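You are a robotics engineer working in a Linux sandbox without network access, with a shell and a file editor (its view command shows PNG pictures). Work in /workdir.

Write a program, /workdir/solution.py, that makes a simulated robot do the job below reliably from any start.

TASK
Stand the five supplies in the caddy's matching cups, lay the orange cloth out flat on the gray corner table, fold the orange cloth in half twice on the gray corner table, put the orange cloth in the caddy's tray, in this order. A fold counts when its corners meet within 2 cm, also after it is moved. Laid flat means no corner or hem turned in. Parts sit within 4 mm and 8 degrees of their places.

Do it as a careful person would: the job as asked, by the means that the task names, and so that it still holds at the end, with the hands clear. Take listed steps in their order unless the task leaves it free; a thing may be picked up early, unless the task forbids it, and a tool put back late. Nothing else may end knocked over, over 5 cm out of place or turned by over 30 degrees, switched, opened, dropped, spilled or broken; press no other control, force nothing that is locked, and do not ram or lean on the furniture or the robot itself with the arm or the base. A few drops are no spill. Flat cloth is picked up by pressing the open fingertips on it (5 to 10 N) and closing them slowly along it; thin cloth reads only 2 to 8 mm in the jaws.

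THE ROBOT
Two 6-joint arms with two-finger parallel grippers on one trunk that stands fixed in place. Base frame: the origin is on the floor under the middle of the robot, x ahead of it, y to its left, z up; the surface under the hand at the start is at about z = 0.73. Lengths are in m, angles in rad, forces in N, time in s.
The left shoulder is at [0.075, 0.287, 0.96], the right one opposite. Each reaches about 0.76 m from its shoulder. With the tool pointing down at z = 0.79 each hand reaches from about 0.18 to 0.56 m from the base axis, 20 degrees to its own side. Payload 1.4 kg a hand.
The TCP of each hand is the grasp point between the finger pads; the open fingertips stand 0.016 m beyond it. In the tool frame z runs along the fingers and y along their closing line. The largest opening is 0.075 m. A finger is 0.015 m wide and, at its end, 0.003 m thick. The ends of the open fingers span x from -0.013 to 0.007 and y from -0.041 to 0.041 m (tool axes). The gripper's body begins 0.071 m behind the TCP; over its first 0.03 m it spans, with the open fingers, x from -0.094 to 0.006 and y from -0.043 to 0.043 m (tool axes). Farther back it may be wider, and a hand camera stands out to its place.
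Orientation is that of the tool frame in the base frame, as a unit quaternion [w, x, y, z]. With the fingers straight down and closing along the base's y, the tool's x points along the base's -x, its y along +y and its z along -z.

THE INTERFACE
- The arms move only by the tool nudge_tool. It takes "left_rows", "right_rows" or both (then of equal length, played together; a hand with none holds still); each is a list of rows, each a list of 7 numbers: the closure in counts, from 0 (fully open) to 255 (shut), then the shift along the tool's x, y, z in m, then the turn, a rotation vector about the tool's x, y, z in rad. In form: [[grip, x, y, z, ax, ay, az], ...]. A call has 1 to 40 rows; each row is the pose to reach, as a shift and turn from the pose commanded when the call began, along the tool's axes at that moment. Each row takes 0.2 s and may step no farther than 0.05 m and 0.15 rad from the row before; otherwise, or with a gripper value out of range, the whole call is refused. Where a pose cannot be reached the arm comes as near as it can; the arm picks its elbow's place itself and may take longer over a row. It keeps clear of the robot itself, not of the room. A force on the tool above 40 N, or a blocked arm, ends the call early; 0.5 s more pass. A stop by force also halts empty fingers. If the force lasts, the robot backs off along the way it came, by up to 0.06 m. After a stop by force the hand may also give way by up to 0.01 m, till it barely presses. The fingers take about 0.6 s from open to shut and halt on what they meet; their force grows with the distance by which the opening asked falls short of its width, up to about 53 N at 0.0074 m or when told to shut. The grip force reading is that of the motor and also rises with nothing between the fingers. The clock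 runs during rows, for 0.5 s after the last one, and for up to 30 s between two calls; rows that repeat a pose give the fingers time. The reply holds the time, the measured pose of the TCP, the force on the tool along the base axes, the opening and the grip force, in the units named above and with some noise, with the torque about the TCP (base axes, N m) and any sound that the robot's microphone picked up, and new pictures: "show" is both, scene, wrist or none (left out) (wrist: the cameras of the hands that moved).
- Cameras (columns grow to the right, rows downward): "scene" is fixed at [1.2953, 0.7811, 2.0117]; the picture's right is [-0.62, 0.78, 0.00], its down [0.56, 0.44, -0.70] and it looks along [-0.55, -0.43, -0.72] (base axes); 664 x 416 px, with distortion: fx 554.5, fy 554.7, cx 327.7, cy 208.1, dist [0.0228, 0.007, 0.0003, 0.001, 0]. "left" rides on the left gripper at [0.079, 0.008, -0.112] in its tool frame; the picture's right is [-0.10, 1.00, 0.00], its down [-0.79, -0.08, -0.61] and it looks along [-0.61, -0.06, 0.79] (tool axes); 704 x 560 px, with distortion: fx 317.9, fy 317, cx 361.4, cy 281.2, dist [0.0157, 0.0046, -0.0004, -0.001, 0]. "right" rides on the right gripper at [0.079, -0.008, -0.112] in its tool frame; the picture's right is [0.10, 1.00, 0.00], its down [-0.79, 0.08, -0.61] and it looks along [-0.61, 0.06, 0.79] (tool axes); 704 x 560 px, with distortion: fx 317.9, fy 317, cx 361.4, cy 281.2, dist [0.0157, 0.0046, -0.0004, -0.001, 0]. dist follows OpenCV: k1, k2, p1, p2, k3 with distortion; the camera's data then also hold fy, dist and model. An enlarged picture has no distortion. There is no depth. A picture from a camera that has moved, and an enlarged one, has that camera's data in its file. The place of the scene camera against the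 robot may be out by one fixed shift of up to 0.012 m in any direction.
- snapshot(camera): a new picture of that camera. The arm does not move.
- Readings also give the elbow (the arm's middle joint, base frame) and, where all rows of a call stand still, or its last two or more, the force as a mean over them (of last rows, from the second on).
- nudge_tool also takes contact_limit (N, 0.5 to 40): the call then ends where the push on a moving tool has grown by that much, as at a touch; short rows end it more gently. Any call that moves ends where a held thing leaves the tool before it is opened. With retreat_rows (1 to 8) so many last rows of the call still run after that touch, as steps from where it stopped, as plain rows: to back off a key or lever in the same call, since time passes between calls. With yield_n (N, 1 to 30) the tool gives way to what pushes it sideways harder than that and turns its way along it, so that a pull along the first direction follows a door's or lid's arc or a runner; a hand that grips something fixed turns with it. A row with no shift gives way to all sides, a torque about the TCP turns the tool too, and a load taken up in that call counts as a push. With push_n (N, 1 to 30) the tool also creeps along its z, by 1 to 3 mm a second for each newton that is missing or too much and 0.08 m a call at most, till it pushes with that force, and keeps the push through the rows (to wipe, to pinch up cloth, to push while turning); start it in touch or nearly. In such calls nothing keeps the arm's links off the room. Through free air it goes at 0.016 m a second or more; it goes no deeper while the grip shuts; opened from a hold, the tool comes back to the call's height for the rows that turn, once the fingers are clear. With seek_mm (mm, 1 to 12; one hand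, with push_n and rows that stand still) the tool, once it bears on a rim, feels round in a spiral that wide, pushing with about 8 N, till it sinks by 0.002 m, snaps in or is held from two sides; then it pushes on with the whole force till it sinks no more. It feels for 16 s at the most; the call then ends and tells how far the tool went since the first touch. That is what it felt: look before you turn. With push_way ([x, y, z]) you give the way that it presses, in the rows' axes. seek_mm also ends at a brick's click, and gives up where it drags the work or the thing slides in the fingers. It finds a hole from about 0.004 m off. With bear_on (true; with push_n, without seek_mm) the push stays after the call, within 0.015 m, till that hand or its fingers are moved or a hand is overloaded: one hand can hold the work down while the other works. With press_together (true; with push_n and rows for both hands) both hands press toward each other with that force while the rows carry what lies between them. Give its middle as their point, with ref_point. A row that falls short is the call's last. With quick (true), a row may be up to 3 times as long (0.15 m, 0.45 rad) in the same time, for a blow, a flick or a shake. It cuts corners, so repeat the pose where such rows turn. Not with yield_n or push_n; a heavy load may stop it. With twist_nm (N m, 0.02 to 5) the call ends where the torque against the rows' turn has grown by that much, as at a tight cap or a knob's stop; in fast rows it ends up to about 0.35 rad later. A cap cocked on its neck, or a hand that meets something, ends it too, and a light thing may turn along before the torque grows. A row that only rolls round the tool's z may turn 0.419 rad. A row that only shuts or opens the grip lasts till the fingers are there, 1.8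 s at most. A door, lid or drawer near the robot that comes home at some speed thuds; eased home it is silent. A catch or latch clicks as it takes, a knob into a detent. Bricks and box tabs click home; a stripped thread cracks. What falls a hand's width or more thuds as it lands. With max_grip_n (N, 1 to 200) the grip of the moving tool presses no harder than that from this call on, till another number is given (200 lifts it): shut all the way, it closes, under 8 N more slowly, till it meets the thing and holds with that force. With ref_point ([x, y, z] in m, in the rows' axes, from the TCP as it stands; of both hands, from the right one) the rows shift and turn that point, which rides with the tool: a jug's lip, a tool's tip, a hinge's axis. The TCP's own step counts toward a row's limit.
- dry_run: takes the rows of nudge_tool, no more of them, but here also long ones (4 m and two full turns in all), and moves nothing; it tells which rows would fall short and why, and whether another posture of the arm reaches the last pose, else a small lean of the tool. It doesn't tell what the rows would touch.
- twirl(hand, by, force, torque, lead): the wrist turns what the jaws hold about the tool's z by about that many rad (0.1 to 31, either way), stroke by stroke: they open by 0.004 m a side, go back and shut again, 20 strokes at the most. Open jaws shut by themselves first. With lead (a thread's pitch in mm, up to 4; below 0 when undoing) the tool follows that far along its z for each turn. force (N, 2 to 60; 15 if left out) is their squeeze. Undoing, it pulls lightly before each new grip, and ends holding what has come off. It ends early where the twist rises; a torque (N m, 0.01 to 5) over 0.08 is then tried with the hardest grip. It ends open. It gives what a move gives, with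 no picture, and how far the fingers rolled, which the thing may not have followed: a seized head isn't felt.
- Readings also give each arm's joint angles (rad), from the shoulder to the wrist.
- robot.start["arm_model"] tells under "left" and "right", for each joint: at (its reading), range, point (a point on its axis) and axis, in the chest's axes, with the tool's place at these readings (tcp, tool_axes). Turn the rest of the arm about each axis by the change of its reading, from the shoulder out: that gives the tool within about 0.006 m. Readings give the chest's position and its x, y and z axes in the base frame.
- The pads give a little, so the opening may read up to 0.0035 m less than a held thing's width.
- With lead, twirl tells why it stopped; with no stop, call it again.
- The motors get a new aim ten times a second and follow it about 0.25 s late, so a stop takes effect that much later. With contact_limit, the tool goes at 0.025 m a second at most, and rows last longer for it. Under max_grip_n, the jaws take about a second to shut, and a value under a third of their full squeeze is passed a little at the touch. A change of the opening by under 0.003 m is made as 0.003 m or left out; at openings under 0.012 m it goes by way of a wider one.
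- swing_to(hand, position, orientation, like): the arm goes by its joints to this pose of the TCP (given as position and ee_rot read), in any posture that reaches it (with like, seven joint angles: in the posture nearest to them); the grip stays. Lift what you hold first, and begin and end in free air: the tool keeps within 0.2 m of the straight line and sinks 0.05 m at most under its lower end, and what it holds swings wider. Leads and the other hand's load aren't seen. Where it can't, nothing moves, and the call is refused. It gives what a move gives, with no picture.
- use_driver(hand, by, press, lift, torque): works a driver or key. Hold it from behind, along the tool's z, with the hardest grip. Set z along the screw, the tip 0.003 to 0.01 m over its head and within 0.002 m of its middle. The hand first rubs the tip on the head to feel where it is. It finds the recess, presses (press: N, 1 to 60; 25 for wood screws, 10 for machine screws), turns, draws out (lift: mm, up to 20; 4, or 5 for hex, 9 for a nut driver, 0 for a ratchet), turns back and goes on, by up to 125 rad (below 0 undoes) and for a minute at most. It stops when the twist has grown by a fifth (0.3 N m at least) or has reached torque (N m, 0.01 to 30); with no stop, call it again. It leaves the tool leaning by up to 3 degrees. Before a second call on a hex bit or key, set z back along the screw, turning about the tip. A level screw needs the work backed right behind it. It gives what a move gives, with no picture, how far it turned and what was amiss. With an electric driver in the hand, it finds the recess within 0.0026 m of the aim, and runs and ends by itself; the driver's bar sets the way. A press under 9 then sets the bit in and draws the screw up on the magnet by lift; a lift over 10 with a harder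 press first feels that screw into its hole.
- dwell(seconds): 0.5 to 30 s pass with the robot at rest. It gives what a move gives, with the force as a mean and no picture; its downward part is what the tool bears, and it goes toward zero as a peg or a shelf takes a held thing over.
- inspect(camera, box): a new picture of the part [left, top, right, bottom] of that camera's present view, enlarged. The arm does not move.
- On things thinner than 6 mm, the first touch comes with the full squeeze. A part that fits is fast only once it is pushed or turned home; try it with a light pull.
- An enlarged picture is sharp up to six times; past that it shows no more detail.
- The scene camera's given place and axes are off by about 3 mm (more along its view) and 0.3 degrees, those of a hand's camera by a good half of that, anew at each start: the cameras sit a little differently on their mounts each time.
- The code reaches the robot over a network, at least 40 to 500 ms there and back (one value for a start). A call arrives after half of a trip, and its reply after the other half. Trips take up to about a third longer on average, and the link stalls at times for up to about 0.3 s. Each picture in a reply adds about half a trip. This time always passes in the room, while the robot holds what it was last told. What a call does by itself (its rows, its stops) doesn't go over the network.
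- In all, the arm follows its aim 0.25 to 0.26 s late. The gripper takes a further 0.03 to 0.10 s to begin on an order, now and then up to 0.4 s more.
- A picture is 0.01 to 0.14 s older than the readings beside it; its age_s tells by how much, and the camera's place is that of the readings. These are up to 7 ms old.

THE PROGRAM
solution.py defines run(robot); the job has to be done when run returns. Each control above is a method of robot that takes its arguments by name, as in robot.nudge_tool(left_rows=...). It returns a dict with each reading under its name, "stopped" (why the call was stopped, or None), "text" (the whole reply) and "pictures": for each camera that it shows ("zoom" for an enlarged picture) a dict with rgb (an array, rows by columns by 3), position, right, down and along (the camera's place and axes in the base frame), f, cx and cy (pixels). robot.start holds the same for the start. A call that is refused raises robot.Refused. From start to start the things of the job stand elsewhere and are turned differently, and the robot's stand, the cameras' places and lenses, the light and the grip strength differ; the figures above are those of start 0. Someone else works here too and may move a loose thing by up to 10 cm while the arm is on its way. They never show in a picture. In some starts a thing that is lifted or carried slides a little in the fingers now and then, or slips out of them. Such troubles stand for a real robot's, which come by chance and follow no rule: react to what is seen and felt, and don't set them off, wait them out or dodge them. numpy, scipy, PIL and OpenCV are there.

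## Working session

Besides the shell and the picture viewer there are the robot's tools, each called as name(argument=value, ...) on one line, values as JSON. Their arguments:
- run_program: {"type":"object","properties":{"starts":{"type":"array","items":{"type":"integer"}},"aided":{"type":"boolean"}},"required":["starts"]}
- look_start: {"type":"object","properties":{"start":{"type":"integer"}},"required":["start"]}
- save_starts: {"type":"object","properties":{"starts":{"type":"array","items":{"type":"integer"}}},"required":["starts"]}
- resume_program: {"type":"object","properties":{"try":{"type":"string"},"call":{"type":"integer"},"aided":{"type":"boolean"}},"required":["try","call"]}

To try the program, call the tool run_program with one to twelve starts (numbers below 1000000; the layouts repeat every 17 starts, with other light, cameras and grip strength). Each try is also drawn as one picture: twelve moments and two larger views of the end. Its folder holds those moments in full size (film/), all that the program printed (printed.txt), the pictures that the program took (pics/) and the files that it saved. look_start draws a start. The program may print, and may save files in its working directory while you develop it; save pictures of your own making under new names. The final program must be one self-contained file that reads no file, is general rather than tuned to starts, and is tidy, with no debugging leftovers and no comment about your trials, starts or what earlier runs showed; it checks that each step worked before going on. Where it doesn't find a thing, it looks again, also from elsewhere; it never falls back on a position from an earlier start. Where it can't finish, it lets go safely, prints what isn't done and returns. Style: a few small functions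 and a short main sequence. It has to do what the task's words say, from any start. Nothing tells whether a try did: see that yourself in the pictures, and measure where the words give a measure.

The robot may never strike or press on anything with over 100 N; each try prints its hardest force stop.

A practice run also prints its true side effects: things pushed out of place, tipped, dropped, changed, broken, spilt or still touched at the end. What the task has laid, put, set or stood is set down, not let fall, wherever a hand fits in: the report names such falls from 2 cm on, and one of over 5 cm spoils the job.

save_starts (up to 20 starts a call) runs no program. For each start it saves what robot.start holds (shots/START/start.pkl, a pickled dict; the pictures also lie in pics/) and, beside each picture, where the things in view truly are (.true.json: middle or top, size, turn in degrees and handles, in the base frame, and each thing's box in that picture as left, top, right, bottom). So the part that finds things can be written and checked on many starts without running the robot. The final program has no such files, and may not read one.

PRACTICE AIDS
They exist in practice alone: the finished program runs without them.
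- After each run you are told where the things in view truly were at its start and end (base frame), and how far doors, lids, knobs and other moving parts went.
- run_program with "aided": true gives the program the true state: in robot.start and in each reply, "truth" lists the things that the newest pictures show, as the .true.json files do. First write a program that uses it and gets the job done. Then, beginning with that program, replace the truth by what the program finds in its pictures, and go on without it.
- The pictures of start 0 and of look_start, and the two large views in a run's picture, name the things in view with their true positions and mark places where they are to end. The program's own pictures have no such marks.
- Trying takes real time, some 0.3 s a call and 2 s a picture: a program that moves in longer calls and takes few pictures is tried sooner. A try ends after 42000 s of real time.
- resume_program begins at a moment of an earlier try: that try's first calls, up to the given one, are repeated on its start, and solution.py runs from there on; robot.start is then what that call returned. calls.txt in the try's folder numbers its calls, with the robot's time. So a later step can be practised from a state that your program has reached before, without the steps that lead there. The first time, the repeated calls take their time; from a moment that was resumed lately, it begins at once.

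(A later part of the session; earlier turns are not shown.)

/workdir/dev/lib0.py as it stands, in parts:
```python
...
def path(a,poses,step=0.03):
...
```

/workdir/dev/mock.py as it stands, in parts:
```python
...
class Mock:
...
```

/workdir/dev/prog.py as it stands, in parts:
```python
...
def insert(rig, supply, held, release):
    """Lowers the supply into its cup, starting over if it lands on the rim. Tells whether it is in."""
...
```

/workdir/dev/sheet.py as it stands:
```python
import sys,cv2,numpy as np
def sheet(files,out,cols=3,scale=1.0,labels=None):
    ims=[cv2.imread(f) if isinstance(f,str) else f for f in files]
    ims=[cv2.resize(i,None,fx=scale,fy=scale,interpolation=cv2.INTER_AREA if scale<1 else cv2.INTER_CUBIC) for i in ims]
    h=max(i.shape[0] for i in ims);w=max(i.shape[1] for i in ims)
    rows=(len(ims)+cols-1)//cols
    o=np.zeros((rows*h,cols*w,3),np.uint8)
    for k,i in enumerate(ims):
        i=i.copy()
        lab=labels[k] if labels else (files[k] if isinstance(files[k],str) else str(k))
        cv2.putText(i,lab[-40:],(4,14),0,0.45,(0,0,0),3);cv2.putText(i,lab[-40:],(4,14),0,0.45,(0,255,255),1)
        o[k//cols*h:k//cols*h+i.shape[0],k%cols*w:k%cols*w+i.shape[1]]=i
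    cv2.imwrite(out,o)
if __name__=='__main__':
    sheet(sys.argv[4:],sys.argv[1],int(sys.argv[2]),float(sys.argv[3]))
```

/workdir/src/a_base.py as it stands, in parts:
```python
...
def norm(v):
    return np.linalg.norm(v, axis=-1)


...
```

```bash
cd /workdir; cat dev/exp4.py; echo ------; cat dev/exp5.py; echo -----
```

```text
def cloth_outline(view):
    outlines,_=cv2.findContours(np.uint8(view.colour('orange')>.5),cv2.RETR_EXTERNAL,cv2.CHAIN_APPROX_NONE)
    px=max(outlines,key=cv2.contourArea)[:,0].astype(float)
    return view.ground(px,TABLE+.002), sample(cv2.erode(view.free,np.ones((7,7),np.uint8)),px)>0
def quad(P):
    box=cv2.boxPoints(cv2.minAreaRect(np.float32(P[:,:2]*1000)))/1000; c=box.mean(0)
    u,v=unit(box[1]-box[0]),unit(box[2]-box[1])
    if abs(u[0])<abs(v[0]): u,v=v,u
    u*=np.sign(u[0]); v*=np.sign(v[1])
    return np.array([P[np.argmax(P[:,:2]@(a*u+b*v))] for a,b in((-1,-1),(1,-1),(1,1),(-1,1))])  # NR FR FL NL
def survey(rig,c,name):
    L=rig.left; rig.set_fingers([L],0)
    visit(rig,L,(look_at(c,h,t,.45,.42) for t in(0,.15,-.15,.3) for h in(0,.5,-.5,1,-1)))
    r=rig.play({L:[L.row(L.reading)]},show='wrist'); v=View(L,r['pictures']['left']); keep(v,name)
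    C=quad(cloth_outline(v)[0]); print(name,'sides',(1e3*norm(C-np.roll(C,-1,0))).round(),'gaps',gaps(r),'t',r['t'])
    return C
def tip_pose(p,heading,tilt,h=0):
    R=hand_axes(heading,tilt); return level(p,TABLE+h)-R@[.005 if tilt>.1 else -.002,0,FINGERTIP],R
def pinch(rig,S,opening,force=7,rows=10):
    arms=list(S); rig.set_fingers(arms,opening)
    st=rig.move({a:[a.leaned(tip_pose(*S[a],.1)),tip_pose(*S[a],.02)] for a in arms}); rig.settle({a:tip_pose(*S[a],.008) for a in arms},.003,3)
    err=lambda:[(turn(-S[a][1]*UP)@(a.pose[0]-tip_pose(*S[a])[0])*1e3).round().astype(int).tolist() for a in arms]
    rig.move({a:[tip_pose(*S[a],0)] for a in arms},step=.004); e0=err()
    r=rig.press(arms,force); e1=err()
    r=rig.set_fingers(arms,0,rows); r=rig.set_fingers(arms,0,2)
    print(' pinch',st or '',e0,e1,err(),'F',[r[a.side+'_wrist_force'][2] for a in arms],'w',[a.width for a in arms],end=' ')
    rig.press(arms,-force)
def drape(rig,S,centre,rot,drag,name,H=.18,travel=.21):
    R_,L_=rig.right,rig.left; arms=[R_,L_]; mid=(S[R_][0]+S[L_][0])/2; half=(S[L_][0]-S[R_][0])/2; half=half-unit(half)*.003
    def at(c,r,h): return {a:a.leaned(tip_pose(c+s*turn(r*UP)@half,S[a][1]+r,S[a][2],h)) for a,s in((R_,-1),(L_,1))}
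    def go(L,**k):
        st=rig.move({a:[x[a] for x in L] for a in arms},**k)
        if st: print('STOP',st)
    go([at(mid,0,H/2),at(mid,0,H)],step=.02); zoom(rig,mid+[0,0,.05],.25,name+'_up')
    d=unit(np.cross(UP,turn(rot*UP)@half))*drag; st=centre-d*travel
    go([at(mid+(st-mid)*k,rot*k,H) for k in(.25,.5,.75,1,1)],step=.025)
    go([at(st+d*travel*k,rot,h) for k,h in((.3,H-.045),(.9,.025),(1,.01))],step=.015)
    rig.settle(at(centre,rot,.005),.004,1); zoom(rig,centre-d*.07,.2,name+'_down')
    rig.set_fingers(arms,.025,4); go([at(centre+d*.005,rot,.1)],step=.02)
def run(robot):
    k=START//17; rig=Rig(robot); R_,L_=rig.right,rig.left; t0=time.time()
    rig.set_fingers(rig.arms,0); park(rig,L_,R_); calibrate(rig,R_); park(rig,R_); calibrate(rig,L_)
    C=survey(rig,np.array([.44,.3,TABLE]),'flat')
    a,b=(C[0]+C[1])/2,(C[2]+C[3])/2; v=unit(b-a); h=heading_of(v); inset=.012
    S={R_:(a+v*inset,h,.4),L_:(b-v*inset,h,.1)}
    pinch(rig,S,(.04,.03)[k%2],7); drape(rig,S,np.array([.29,.2,TABLE]),np.pi/2-h,1,'f1')
    park(rig,R_); C=survey(rig,np.array([.36,.2,TABLE]),'one')
    if norm(C[0]-C[1])>.2: return
    force=(7,14,4,22)[k%4]; print('force',force)
    T=[(1,.04,.02,.5,0),(0,.04,.008,.85,0),(1,.07,.02,.15,0),(0,.04,.008,.5,1)] if k<4 else [(0,.06,.015,.5,0),(1,.025,.012,.85,0),(0,.025,.004,.15,0),(1,.04,.012,.5,1)]
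    for along,op,inset,f,foldside in T:
        a,b=(C[0],C[3]) if foldside else (C[1],C[2]); n=np.cross(unit(b-a),UP)*(1 if foldside else -1)
        p=a+(b-a)*f+n*inset; hd=heading_of(b-a)-along*np.pi/2
        print('along',along,op,inset,'fold' if foldside else 'open',end=''); pinch(rig,{L_:(p,hd,0)},op,force)
        p0=L_.pose; rig.move({L_:[(p0[0]+.045*UP,p0[1])]}); print(L_.width); zoom(rig,p,.12,'try')
        rig.move({L_:[(p0[0]+.004*UP,p0[1])]}); rig.set_fingers([L_],op,3); rig.move({L_:[(p0[0]+.05*UP,p0[1])]})
    print('real',time.time()-t0)
------

def cloth_outline(view):
    outlines,_=cv2.findContours(np.uint8(view.colour('orange')>.5),cv2.RETR_EXTERNAL,cv2.CHAIN_APPROX_NONE)
    px=max(outlines,key=cv2.contourArea)[:,0].astype(float)
    return view.ground(px,TABLE+.002), sample(cv2.erode(view.free,np.ones((7,7),np.uint8)),px)>0
def quad(P):
    box=cv2.boxPoints(cv2.minAreaRect(np.float32(P[:,:2]*1000)))/1000; c=box.mean(0)
    u,v=unit(box[1]-box[0]),unit(box[2]-box[1])
    if abs(u[0])<abs(v[0]): u,v=v,u
    u*=np.sign(u[0]); v*=np.sign(v[1])
    return np.array([P[np.argmax(P[:,:2]@(a*u+b*v))] for a,b in((-1,-1),(1,-1),(1,1),(-1,1))])  # NR FR FL NL
def survey(rig,c,name):
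    L=rig.left; rig.set_fingers([L],0)
    visit(rig,L,(look_at(c,h,t,.45,.42) for t in(0,.15,-.15,.3) for h in(0,.5,-.5,1,-1)))
    r=rig.play({L:[L.row(L.reading)]},show='wrist'); v=View(L,r['pictures']['left']); keep(v,name)
    C=quad(cloth_outline(v)[0]); print(name,'sides',(1e3*norm(C-np.roll(C,-1,0))).round(),'gaps',gaps(r),'t',r['t'])
    return C
def tip_pose(p,heading,tilt,h=0):
    R=hand_axes(heading,tilt); return level(p,TABLE+h)-R@[.005 if tilt>.1 else -.002,0,FINGERTIP],R
def pinch(rig,S,opening,force=7,rows=10):
    arms=list(S); rig.set_fingers(arms,opening)
    st=rig.move({a:[a.leaned(tip_pose(*S[a],.1)),tip_pose(*S[a],.02)] for a in arms}); rig.settle({a:tip_pose(*S[a],.008) for a in arms},.003,3)
    err=lambda:[(turn(-S[a][1]*UP)@(a.pose[0]-tip_pose(*S[a])[0])*1e3).round().astype(int).tolist() for a in arms]
    rig.move({a:[tip_pose(*S[a],0)] for a in arms},step=.004); e0=err()
    r=rig.press(arms,force); e1=err()
    r=rig.set_fingers(arms,0,rows); r=rig.set_fingers(arms,0,2)
    print(' pinch',st or '',e0,e1,err(),'F',[r[a.side+'_wrist_force'][2] for a in arms],'w',[a.width for a in arms],end=' ')
    rig.press(arms,-force)
def drape(rig,S,centre,rot,drag,name,H=.18,travel=.21):
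    R_,L_=rig.right,rig.left; arms=[R_,L_]; mid=(S[R_][0]+S[L_][0])/2; half=(S[L_][0]-S[R_][0])/2; half=half-unit(half)*.003
    def at(c,r,h): return {a:a.leaned(tip_pose(c+s*turn(r*UP)@half,S[a][1]+r,S[a][2],h)) for a,s in((R_,-1),(L_,1))}
    def go(L,**k):
        st=rig.move({a:[x[a] for x in L] for a in arms},**k)
        if st: print('STOP',st)
    go([at(mid,0,H/2),at(mid,0,H)],step=.02); zoom(rig,mid+[0,0,.05],.25,name+'_up')
    d=unit(np.cross(UP,turn(rot*UP)@half))*drag; st=centre-d*travel
    go([at(mid+(st-mid)*k,rot*k,H) for k in(.25,.5,.75,1,1)],step=.025)
    go([at(st+d*travel*k,rot,h) for k,h in((.3,H-.045),(.9,.025),(1,.01))],step=.015)
    rig.settle(at(centre,rot,.005),.004,1); zoom(rig,centre-d*.07,.2,name+'_down')
    rig.set_fingers(arms,.025,4); go([at(centre+d*.005,rot,.1)],step=.02)
def run(robot):
    k=START//17; rig=Rig(robot); R_,L_=rig.right,rig.left; t0=time.time(); arms=[R_,L_]
    rig.set_fingers(rig.arms,0); park(rig,L_,R_); calibrate(rig,R_); park(rig,R_); calibrate(rig,L_)
    force,opening,step=[(7,.04,.005),(15,.04,.005),(15,.028,.0047),(7,.04,.02),(15,.055,.005),(25,.04,.005)][k%6]; print(force,opening,step)
    def corners(): return np.array(tr(robot.snapshot(camera='scene'),'orange cloth')['own_corners'])[[1,2,3,0]]
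    C=np.array(tr(robot.start,'orange cloth')['own_corners'])[[1,2,3,0]]
    for n,roll in enumerate((0,.025,-.025,.05,-.05,0)):
        a,b=(C[0]+C[1])/2,(C[2]+C[3])/2; v=unit(b-a); h=heading_of(v); u=np.cross(v,UP)
        S={R_:(a+v*.02,h,.4),L_:(b-v*.02,h,.1)}
        def P(a,z): p,R=tip_pose(*S[a],z); return p,turn(roll*v)@R
        rig.set_fingers(arms,opening)
        rig.move({a:([a.leaned(P(a,.1))] if n==0 else [])+[P(a,.02)] for a in arms})
        for _ in range(3): rig.move({a:[P(a,.012)] for a in arms})
        rig.move({a:[P(a,0)] for a in arms},step=.004)
        rl=lambda:[int(1e3*turn_of(a.pose[1]@tip_pose(*S[a])[1].T)@v) for a in arms]
        r0=rl(); rig.press(arms,force); r1=rl(); p1=[a.pose[0] for a in arms]
        r=rig.set_fingers(arms,0,round(opening/step),show='wrist' if n==0 else 'none'); C1=corners(); d=(C1-C)@u*1e3; w=[a.width for a in arms]
        if n==0:
            for a in arms: keep(View(a,r['pictures'][a.side]),'shut')
        print('roll',roll,r0,r1,rl(),'drift',[int(1e3*(a.pose[0]-p)@u) for a,p in zip(arms,p1)],'R',d[[0,1]].round(),'L',d[[3,2]].round(),w,'STOP' if r['stopped'] else '',end=' ')
        if r['stopped']: rig.press(arms,force)
        rig.set_fingers(arms,opening+.004,round(opening/step)); rig.press(arms,-force); rig.move({a:[P(a,.025)] for a in arms})
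        C2=corners(); print('back',((C2-C)@u*1e3).round()); C=C2
    zoom(rig,C.mean(0),.22,'end')
-----
```

View /workdir/start0/pics/000_scene.png

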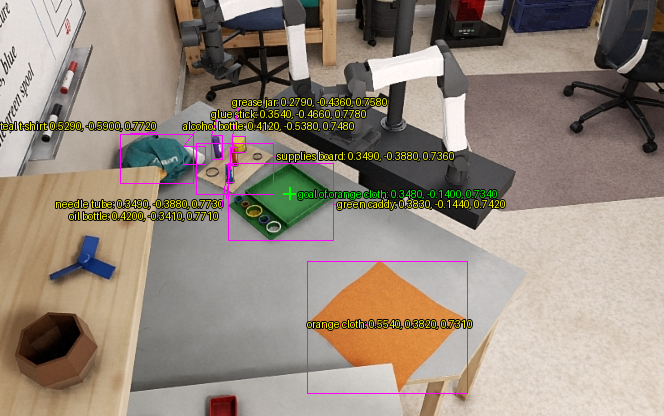

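```bash
cd /workdir; cat dev/mock.py; cat dev/load.py; ls runs/010_start3 runs/011_start3; cat runs/010_start*/printed.txt | head -80
```

```text
import pickle,json,glob,numpy as np
from scipy.spatial.transform import Rotation as Ro
class Refused(Exception): pass
class Mock:
    Refused=Refused
    def __init__(s,k):
        s.start=pickle.load(open(f'/workdir/shots/{k%17}/start.pkl','rb')); s.T={}; s.dry=0
        for f in glob.glob(f'/workdir/shots/{k%17}/pics/*.true.json'): s.T.update({t['name']:t for t in json.load(open(f))['things']})
    def dry_run(s,**k): s.dry+=1; return dict(text='every row is in reach')
import pickle,glob,numpy as np
def load(f,M):
    out=[]
    with open(f,'rb') as h:
        while True:
            try: e=pickle.load(h)
            except EOFError: break
            a=M.Arm.__new__(M.Arm); a.__dict__=e['view']['arm']; v=M.View.__new__(M.View); v.__dict__=e['view']; v.arm=a; e['view']=v; out.append(e)
            if 'whole' not in v.__dict__: v.whole=np.uint8(v.rgb.max(2)>0); v.hand=[v.pixels(p) for p in M.hand_parts(a.width)[:5]]
    return out
NAMES=dict(white='alcohol bottle',purple='glue stick',yellow='grease jar',red='needle tube',blue='oil bottle')
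def truth(es):
    T={}
    for e in es: T.update({t['name']:t for t in e['truth'] or []})
    return T
runs/010_start3:
calls.txt
film
film.png
pics
printed.txt
solution.py
trace.txt
z01_flat.jpg
z02_f1_up.jpg
z03_f1_down.jpg
z04_one.jpg
z05_try.jpg
z06_try.jpg
z07_try.jpg
z08_try.jpg

runs/011_start3:
calls.txt
film
film.png
pics
printed.txt
solution.py
trace.txt
z01_shut.jpg
z02_shut.jpg
z03_end.jpg
flat sides [301. 299. 296. 302.] gaps [302, 301, 303, 302, 432, 423] t 53.1
 pinch  [[1, 1, 2], [0, 1, 7]] [[0, 1, 0], [1, 2, 6]] [[3, 2, 0], [0, 2, 6]] F [9.3, 10.9] w [0.0018, 0.0018] one sides [ 80. 311. 125. 291.] gaps [303, 300, 9, 11, 310, 293] t 106.5
force 14
along 1 0.04 0.02 open pinch  [[-1, -1, 5]] [[-1, -1, 4]] [[-2, -1, 4]] F [18.6] w [0.0021] 0.0021
along 0 0.04 0.008 open pinch  [[0, 0, 6]] [[1, 1, 4]] [[1, -1, 5]] F [18.6] w [0.0047] 0.0034
along 1 0.07 0.02 open pinch  [[-1, 0, 5]] [[-1, 1, 3]] [[-2, -2, 3]] F [17.3] w [0.0034] 0.0034
along 0 0.04 0.008 fold pinch  [[0, 0, 4]] [[1, 0, 3]] [[0, -12, 3]] F [20.6] w [0.0029] 0.0026
real 1176.4844481945038
flat sides [298. 294. 288. 300.] gaps [302, 301, 303, 302, 432, 423] t 43.7
 pinch  [[0, 1, 2], [1, 0, 1]] [[0, 2, 1], [2, 1, 0]] [[4, 1, 0], [1, 2, 0]] F [9.0, 8.9] w [0.0022, 0.0023] one sides [ 83. 303. 151. 292.] gaps [288, 301, 60, 38, 316, 279] t 90.3
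force 7
along 1 0.04 0.02 open pinch  [[2, -1, 5]] [[1, 1, 0]] [[1, 1, 0]] F [4.6] w [0.002] 0.002
along 0 0.04 0.008 open pinch  [[1, -3, 4]] [[2, 0, 0]] [[3, 6, -1]] F [7.2] w [0.0] 0.0
along 1 0.07 0.02 open pinch  [[-1, -1, 2]] [[-1, 0, 0]] [[-2, 0, 0]] F [7.9] w [0.0042] 0.004
along 0 0.04 0.008 fold pinch  [[1, 0, -1]] [[1, 1, -2]] [[0, -3, -1]] F [2.9] w [0.0031] 0.0023
real 1037.3080394268036
flat sides [300. 296. 280. 300.] gaps [302, 301, 303, 302, 432, 423] t 45.0
 pinch  [[0, -1, 4], [1, 1, 2]] [[-1, 0, 3], [0, 1, 1]] [[2, 2, 3], [0, 0, 1]] F [10.8, 10.0] w [0.0021, 0.0021] one sides [174. 204. 157. 296.] gaps [300, 299, 21, 41, 321, 278] t 93.5
force 4
along 1 0.04 0.02 open pinch  [[-3, 0, 1]] [[-2, 0, 1]] [[-3, 0, 1]] F [5.8] w [0.0024] 0.0024
along 0 0.04 0.008 open pinch  [[0, 1, 2]] [[0, 2, 1]] [[0, 3, 1]] F [9.0] w [0.0007] 0.0007
along 1 0.07 0.02 open pinch  [[0, 1, 2]] [[0, 2, 1]] [[-1, 1, 1]] F [6.7] w [0.0028] 0.0028
along 0 0.04 0.008 fold pinch  [[1, 3, 0]] [[2, 3, -1]] [[1, -3, -1]] F [5.7] w [0.0] 0.0
real 850.8963868618011
flat sides [296. 291. 276. 297.] gaps [302, 301, 303, 302, 432, 423] t 42.9
 pinch  [[1, -1, 8], [0, 1, 1]] [[1, -1, 6], [0, 2, 0]] [[10, -2, 9], [-1, 2, 2]] F [1.1, 1.0] w [0.0015, 0.0015] one sides [ 81. 295. 152. 291.] gaps [302, 301, 35, 57, 337, 268] t 83.2
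force 22
along 1 0.04 0.02 open pinch  [[-2, 0, 2]] [[-2, 0, 0]] [[-3, 3, 0]] F [22.2] w [0.0028] 0.0028
along 0 0.04 0.008 open pinch  [[0, -1, 1]] [[0, 1, -1]] [[1, 2, -1]] F [24.0] w [0.0056] 0.0022
along 1 0.07 0.02 open pinch  [[-3, 1, 2]] [[-4, 2, 0]] [[-4, 2, 0]] F [22.9] w [0.0065] 0.0034
along 0 0.04 0.008 fold pinch  [[0, -1, 1]] [[1, 0, -1]] [[1, -10, -1]] F [21.1] w [0.005] 0.0019
real 1012.3062827587128
flat sides [301. 297. 292. 301.] gaps [302, 301, 303, 302, 432, 423] t 42.4
 pinch  [[0, 0, 4], [2, 0, 4]] [[-1, 0, 3], [1, 0, 3]] [[0, 2, 3], [1, 1, 2]] F [10.7, 11.9] w [0.0023, 0.0023] one sides [ 74. 311. 131. 304.] gaps [300, 299, 8, 8, 307, 292] t 86.6
force 7
along 0 0.06 0.015 open pinch  [[0, -4, 5]] [[3, -1, 1]] [[3, -1, 1]] F [6.0] w [0.0027] 0.0027
along 1 0.025 0.012 open pinch  [[0, 0, 3]] [[-1, 0, 2]] [[-1, 3, 3]] F [-0.2] w [0.0] 0.0
along 0 0.025 0.004 open pinch  [[-2, 0, 5]] [[-1, 0, 1]] [[-1, -2, 1]] F [6.0] w [0.0016] 0.0
along 1 0.04 0.012 fold pinch  [[-2, 1, 1]] [[-2, 2, 0]] [[-2, 1, 1]] F [9.3] w [0.0016] 0.0008
real 927.1348698139191
flat sides [300. 297. 284. 302.] gaps [302, 301, 303, 302, 432, 423] t 44.8
 pinch  [[2, -1, 9], [1, 1, 4]] [[1, -1, 7], [1, 2, 3]] [[8, -1, 10], [0, 1, 5]] F [0.4, 0.6] w [0.0018, 0.0] one sides [123.  74. 125.  73.] gaps [74, 206, 68, 212, 83, 149] t 87.3
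force 14
along 0 0.06 0.015 open pinch  [[-1, 0, 2]] [[1, 1, 0]] [[-2, 14, -1]] F [17.1] w [0.0077] 0.0075
along 1 0.025 0.012 open pinch  [[-1, 0, 3]] [[-1, -1, 0]] [[-1, -4, 6]] F [1.5] w [0.0] 0.0
along 0 0.025 0.004 open pinch fell short [[1, -5, 7]] [[2, 0, 0]] [[0, 0, 2]] F [0.0] w [0.0] 0.0
along 1 0.04 0.012 fold pinch  [[1, 1, 4]] [[0, -1, 2]] [[-1, -7, 4]] F [1.4] w [0.0] 0.0
real 850.2940139770508
```

```bash
cd /workdir; cat runs/011_start*/printed.txt | cut -c1-170; python dev/sheet.py dev/s1.png 3 0.6 runs/011_start3/z0[123]*.jpg runs/010_start3/z0[134]*.jpg
```

```text
15 0.04 0.005
roll 0 [1, 4] [0, 9] [6, -2] drift [0, 3] R [ 20. -18.] L [ 23. -17.] [0.0042, 0.0021]  back [ 5. -0. -8. 10.]
roll 0.025 [27, 26] [25, 27] [14, 9] drift [2, 4] R [ 17. -14.] L [ 17. -23.] [0.0021, 0.0049]  back [  3.  -5. -17.  15.]
roll -0.025 [-32, -37] [-12, -30] [1, -9] drift [-1, -5] R [ 16. -18.] L [ -4. -10.] [0.0047, 0.0055]  back [ 7. -0.  4. -5.]
roll 0.05 [49, 39] [43, 42] [28, 22] drift [2, 5] R [13. -3.] L [  8. -16.] [0.0021, 0.0065]  back [  1.   4. -11.   7.]
roll -0.05 [-57, -59] [-39, -51] [-17, -35] drift [-2, -3] R [  8. -12.] L [ -7. -11.] [0.0057, 0.0023]  back [ 2. -5. 10. -6.]
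roll 0 [5, -6] [6, 0] [6, -2] drift [0, 0] R [ 22. -22.] L [ -7. -14.] [0.0023, 0.0021]  back [ 5.  2.  1. -8.]
7 0.04 0.005
roll 0 [-1, 0] [0, 2] [2, 5] drift [-2, 0] R [ 17. -17.] L [ 19. -22.] [0.002, 0.0021]  back [-1. -2. -7. 14.]
roll 0.025 [23, 37] [25, 40] [30, 31] drift [0, 2] R [ 21. -12.] L [  8. -13.] [0.002, 0.0021]  back [13.  1.  2.  5.]
roll -0.025 [-28, -20] [-25, -14] [-17, -10] drift [-1, 0] R [ 16. -10.] L [  5. -11.] [0.002, 0.0021]  back [-6.  3.  0.  3.]
roll 0.05 [43, 38] [48, 42] [49, 47] drift [1, 0] R [ 20. -10.] L [ 7. -7.] [0.002, 0.0023]  back [15.  3.  3.  3.]
roll -0.05 [-49, -43] [-48, -42] [-39, -40] drift [-2, 0] R [13. -7.] L [ 8. -4.] [0.002, 0.0022]  back [-5.  2. -2.  7.]
roll 0 [3, 0] [3, 1] [9, 9] drift [0, -1] R [ 15. -11.] L [ 16. -20.] [0.0025, 0.0029]  back [-0.  4. -0. -1.]
15 0.028 0.0047
roll 0 [3, 5] [0, 9] [3, 0] drift [-1, 2] R [ 7. -4.] L [ 8. -4.] [0.0171, 0.0175] STOP back [34. -8. -5. -3.]
roll 0.025 [24, 28] [24, 33] [20, 0] drift [1, 7] R [ -8. -11.] L [-0. -7.] [0.0038, 0.0046] STOP back [-8. -2. -0.  2.]
roll -0.025 [-24, -18] [-23, -13] [-6, -5] drift [-1, -1] R [ -4. -11.] L [ 16. -19.] [0.0095, 0.0105] STOP back [-0. -1. -9. 14.]
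roll 0.05 [51, 42] [52, 46] [43, 17] drift [1, 5] R [ 1. -9.] L [-3. -0.] [0.0024, 0.0018]  back [-5. -1.  2. -3.]
roll -0.05 [-52, -50] [-42, -41] [-25, -17] drift [-4, -5] R [ 12. -26.] L [-3. 10.] [0.0053, 0.0038] STOP back [  5. -17.   3.  -3.]
roll 0 [2, 3] [8, 8] [10, 9] drift [0, 0] R [4. 5.] L [-4. -9.] [0.0028, 0.0049]  back [-10.  12.  -1.  -4.]
7 0.04 0.02
roll 0 [-2, 14] [-1, 17] [0, 0] drift [0, 4] R [ 32. -40.] L [ 20. -13.] [0.0025, 0.0025]  back [ 21. -24.  -3.   9.]
roll 0.025 [22, 26] [24, 30] [26, 18] drift [1, 3] R [ -4. -13.] L [ 16. -11.] [0.0022, 0.0025]  back [-17.  10.   2.  10.]
roll -0.025 [-24, -15] [-14, -12] [-5, -3] drift [0, -1] R [ 22. -48.] L [  6. -12.] [0.0025, 0.0025]  back [  5. -42.   4.   5.]
roll 0.05 [48, 56] [46, 51] [45, 42] drift [-1, 2] R [-16.  10.] L [ 10. -13.] [0.0, 0.0025]  back [-18.   9.  -1.   6.]
roll -0.05 [-53, -45] [-40, -38] [-31, -32] drift [-2, -1] R [17.  2.] L [  2. -10.] [0.0, 0.0028]  back [11.  2. -0. -1.]
roll 0 [-2, -7] [1, -6] [3, 0] drift [0, -1] R [ 3. 11.] L [ 11. -21.] [0.0022, 0.0028]  back [-18.  14.   3.   4.]
15 0.055 0.005
roll 0 [0, -3] [6, 0] [7, 8] drift [0, -2] R [ 50. -24.] L [ 30. -30.] [0.0074, 0.0023]  back [ 41.  -1. -11.  21.]
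roll 0.025 [25, 19] [21, 22] [14, 12] drift [2, 1] R [ -5. -16.] L [ 13. -20.] [0.0023, 0.0043]  back [-11.   7.  -4.  19.]
roll -0.025 [-27, -43] [-19, -25] [-1, 8] drift [-3, -7] R [  4. -44.] L [ -4. -19.] [0.0066, 0.0031]  back [ -6. -37.   0.  -4.]
roll 0.05 [52, 49] [33, 53] [28, 20] drift [0, 8] R [36. 13.] L [  2. -23.] [0.0023, 0.0023]  back [21. 15. -9.  0.]
roll -0.05 [-56, -48] [-34, -39] [0, -4] drift [-9, -7] R [ -1. -18.] L [  0. -16.] [0.0027, 0.0082]  back [ -4. -17.  -2.   0.]
roll 0 [2, 1] [8, 7] [7, 10] drift [0, 0] R [21. 16.] L [  4. -33.] [0.0047, 0.0055]  back [  2.  23. -18.   2.]
25 0.04 0.005
roll 0 [2, -1] [11, 9] [5, 4] drift [2, 1] R [ 4. -4.] L [ 3. -5.] [0.035, 0.0362] STOP back [10. -9. -1.  7.]
roll 0.025 [25, 30] [14, 28] [3, 7] drift [3, 4] R [  7. -14.] L [16. -6.] [0.02, 0.02] STOP back [ 6. -1. -2.  6.]
roll -0.025 [-29, -17] [0, -3] [-7, 4] drift [2, -2] R [  7. -23.] L [ 20. -21.] [0.0055, 0.0053] STOP back [ -8.   6. -11.  12.]
roll 0.05 [46, 48] [23, 52] [12, 13] drift [5, 9] R [ 22. -13.] L [22. -4.] [0.0107, 0.01] STOP back [ 7. -6.  2. 19.]
roll -0.05 [-53, -42] [-34, -32] [-4, 9] drift [-4, -9] R [  5. -23.] L [ 11. -23.] [0.003, 0.0027]  back [ -1. -17.  -4.   8.]
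roll 0 [1, 4] [6, 16] [5, 3] drift [2, 3] R [13.  2.] L [ 10. -10.] [0.0205, 0.0195] STOP back [  2.   6. -14.  15.]
```

View /workdir/dev/s1.png

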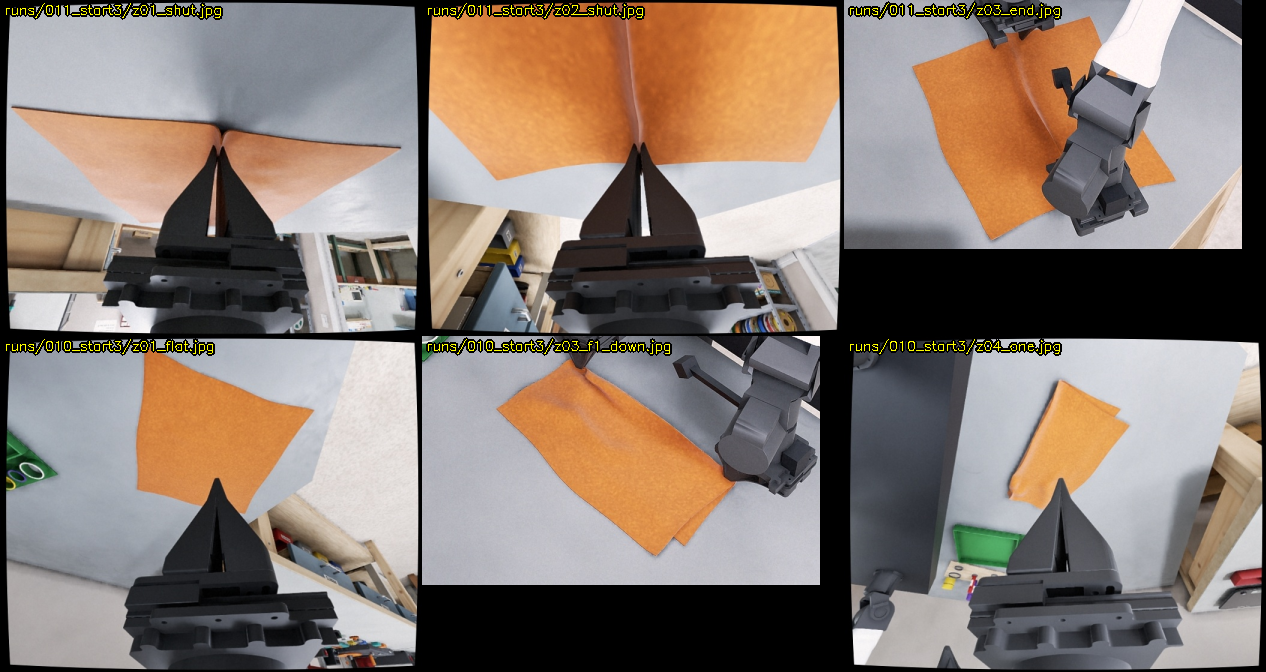

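```bash
cd /workdir
cat > dev/v1.py <<'E'
import sys; sys.path.insert(0,'dev')
import numpy as np,cv2
from mock import Mock
np.set_printoptions(suppress=True,precision=2,linewidth=200)
img=np.full((3*330,6*300,3),255,np.uint8)
for k in range(17):
    m=Mock(k); t=m.T['orange cloth']; c=m.T['green caddy']; T=[v for n,v in m.T.items() if 'table' in n and 'gray' in n]
    if k==0: print(t); print(T)
    C=np.array(t['own_corners'])[:,:2]; mid=C.mean(0); C=C[np.argsort(np.arctan2(*(C-mid).T[::-1]))]  # NR FR FL NL
    r=(C[0]+C[1])/2; l=(C[2]+C[3])/2; h=np.degrees(np.arctan2(*(l-r)[::-1])); n=(C[0]+C[3]-C[1]-C[2]); n/=np.linalg.norm(n)
    s=(min(C[0,0],C[3,0])-.25)/-n[0]; S=np.array([.06,-.3])
    top=np.array(T[0].get('top',T[0].get('centre')))[:2] if T else np.array([np.nan]*2)
    print(k,'h%.0f'%h,'r',r,'d%.2f'%np.linalg.norm(r-S),'drag%.2f'%s,'d%.2f'%np.linalg.norm(r+s*n-S),'caddy',np.array(c['centre'][:2]),c['yaw'],'edge%.2f %.2f'%(top[0]-.29,top[1]+.71))
    o=np.array([k%6*300,k//6*330]); P=lambda p:(o+np.c_[(.65-p[:,1])*280,(.95-p[:,0])*330]).astype(np.int32)
    cv2.fillPoly(img,[P(C)],(0,140,255)); y=np.radians(c['yaw']); R=np.array([[np.cos(y),-np.sin(y)],[np.sin(y),np.cos(y)]])
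    cv2.fillPoly(img,[P(np.array([(-.107,-.135),(.107,-.135),(.107,.135),(-.107,.135)])@R.T+c['centre'][:2])],(0,160,0))
    if T: cv2.polylines(img,[P(np.array([(top[0]-.29,-.4),(top[0]-.29,top[1]+.71),(.7,top[1]+.71)]))],False,(0,0,0))
    for p in P(np.array([[.06,.3],[.06,-.3]])): cv2.circle(img,tuple(int(x) for x in p),4,(255,0,0),-1)
    cv2.putText(img,str(k),(int(o[0])+5,int(o[1])+40),0,.7,(0,0,0),2)
cv2.imwrite('dev/s1.png',cv2.resize(img,None,fx=.7,fy=.7,interpolation=cv2.INTER_AREA))
E
python dev/v1.py
```

```text
{'name': 'orange cloth', 'centre': [0.554, 0.382, 0.731], 'corners': [[0.387, 0.249, 0.731], [0.689, 0.22, 0.731], [0.709, 0.519, 0.714], [0.41, 0.551, 0.731]], 'top_z': 0.732, 'own_corners': [[0.41, 0.551, 0.731], [0.387, 0.249, 0.731], [0.689, 0.22, 0.731], [0.709, 0.519, 0.714]], 'lies_open': 1.0, 'box': [455, 202, 723, 350]}
[{'name': 'gray corner table', 'top': [0.456, -0.085, 0.73], 'size': [1.0, 0.58], 'yaw': -90.0}]
0 h86 r [0.54 0.23] d0.72 drag0.14 d0.65 caddy [ 0.38 -0.14] -97.0 edge0.17 0.62
1 h109 r [0.61 0.2 ] d0.74 drag0.12 d0.63 caddy [ 0.44 -0.2 ] -76.0 edge0.24 0.55
2 h90 r [0.47 0.13] d0.60 drag0.07 d0.55 caddy [ 0.37 -0.24] -72.0 edge0.17 0.48
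3 h66 r [0.37 0.13] d0.53 drag-0.02 d0.53 caddy [ 0.33 -0.23] -78.0 edge0.13 0.52
4 h87 r [0.56 0.19] d0.70 drag0.16 d0.60 caddy [ 0.43 -0.08] -71.0 edge0.20 0.59
5 h113 r [0.52 0.17] d0.66 drag0.01 d0.64 caddy [ 0.37 -0.17] -87.0 edge0.17 0.55
6 h80 r [0.54 0.17] d0.68 drag0.15 d0.61 caddy [ 0.41 -0.08] -111.0 edge0.20 0.59
7 h93 r [0.47 0.17] d0.62 drag0.05 d0.59 caddy [ 0.37 -0.12] -70.0 edge0.17 0.55
8 h86 r [0.5  0.16] d0.64 drag0.11 d0.59 caddy [ 0.35 -0.2 ] -96.0 edge0.13 0.52
9 h94 r [0.55 0.19] d0.69 drag0.14 d0.60 caddy [ 0.37 -0.13] -68.0 edge0.17 0.55
10 h96 r [0.48 0.2 ] d0.66 drag0.05 d0.62 caddy [ 0.38 -0.23] -94.0 edge0.17 0.55
11 h87 r [0.42 0.15] d0.58 drag0.02 d0.57 caddy [ 0.32 -0.19] -94.0 edge0.13 0.52
12 h89 r [0.53 0.16] d0.66 drag0.13 d0.58 caddy [ 0.46 -0.19] -77.0 edge0.24 0.55
13 h82 r [0.51 0.1 ] d0.61 drag0.12 d0.54 caddy [ 0.37 -0.28] -89.0 edge0.17 0.48
14 h94 r [0.54 0.13] d0.65 drag0.13 d0.56 caddy [ 0.35 -0.22] -102.0 edge0.13 0.52
15 h94 r [0.52 0.24] d0.71 drag0.10 d0.65 caddy [ 0.42 -0.18] -91.0 edge0.20 0.59
16 h104 r [0.57 0.26] d0.76 drag0.10 d0.67 caddy [ 0.48 -0.14] -84.0 edge0.24 0.62
```

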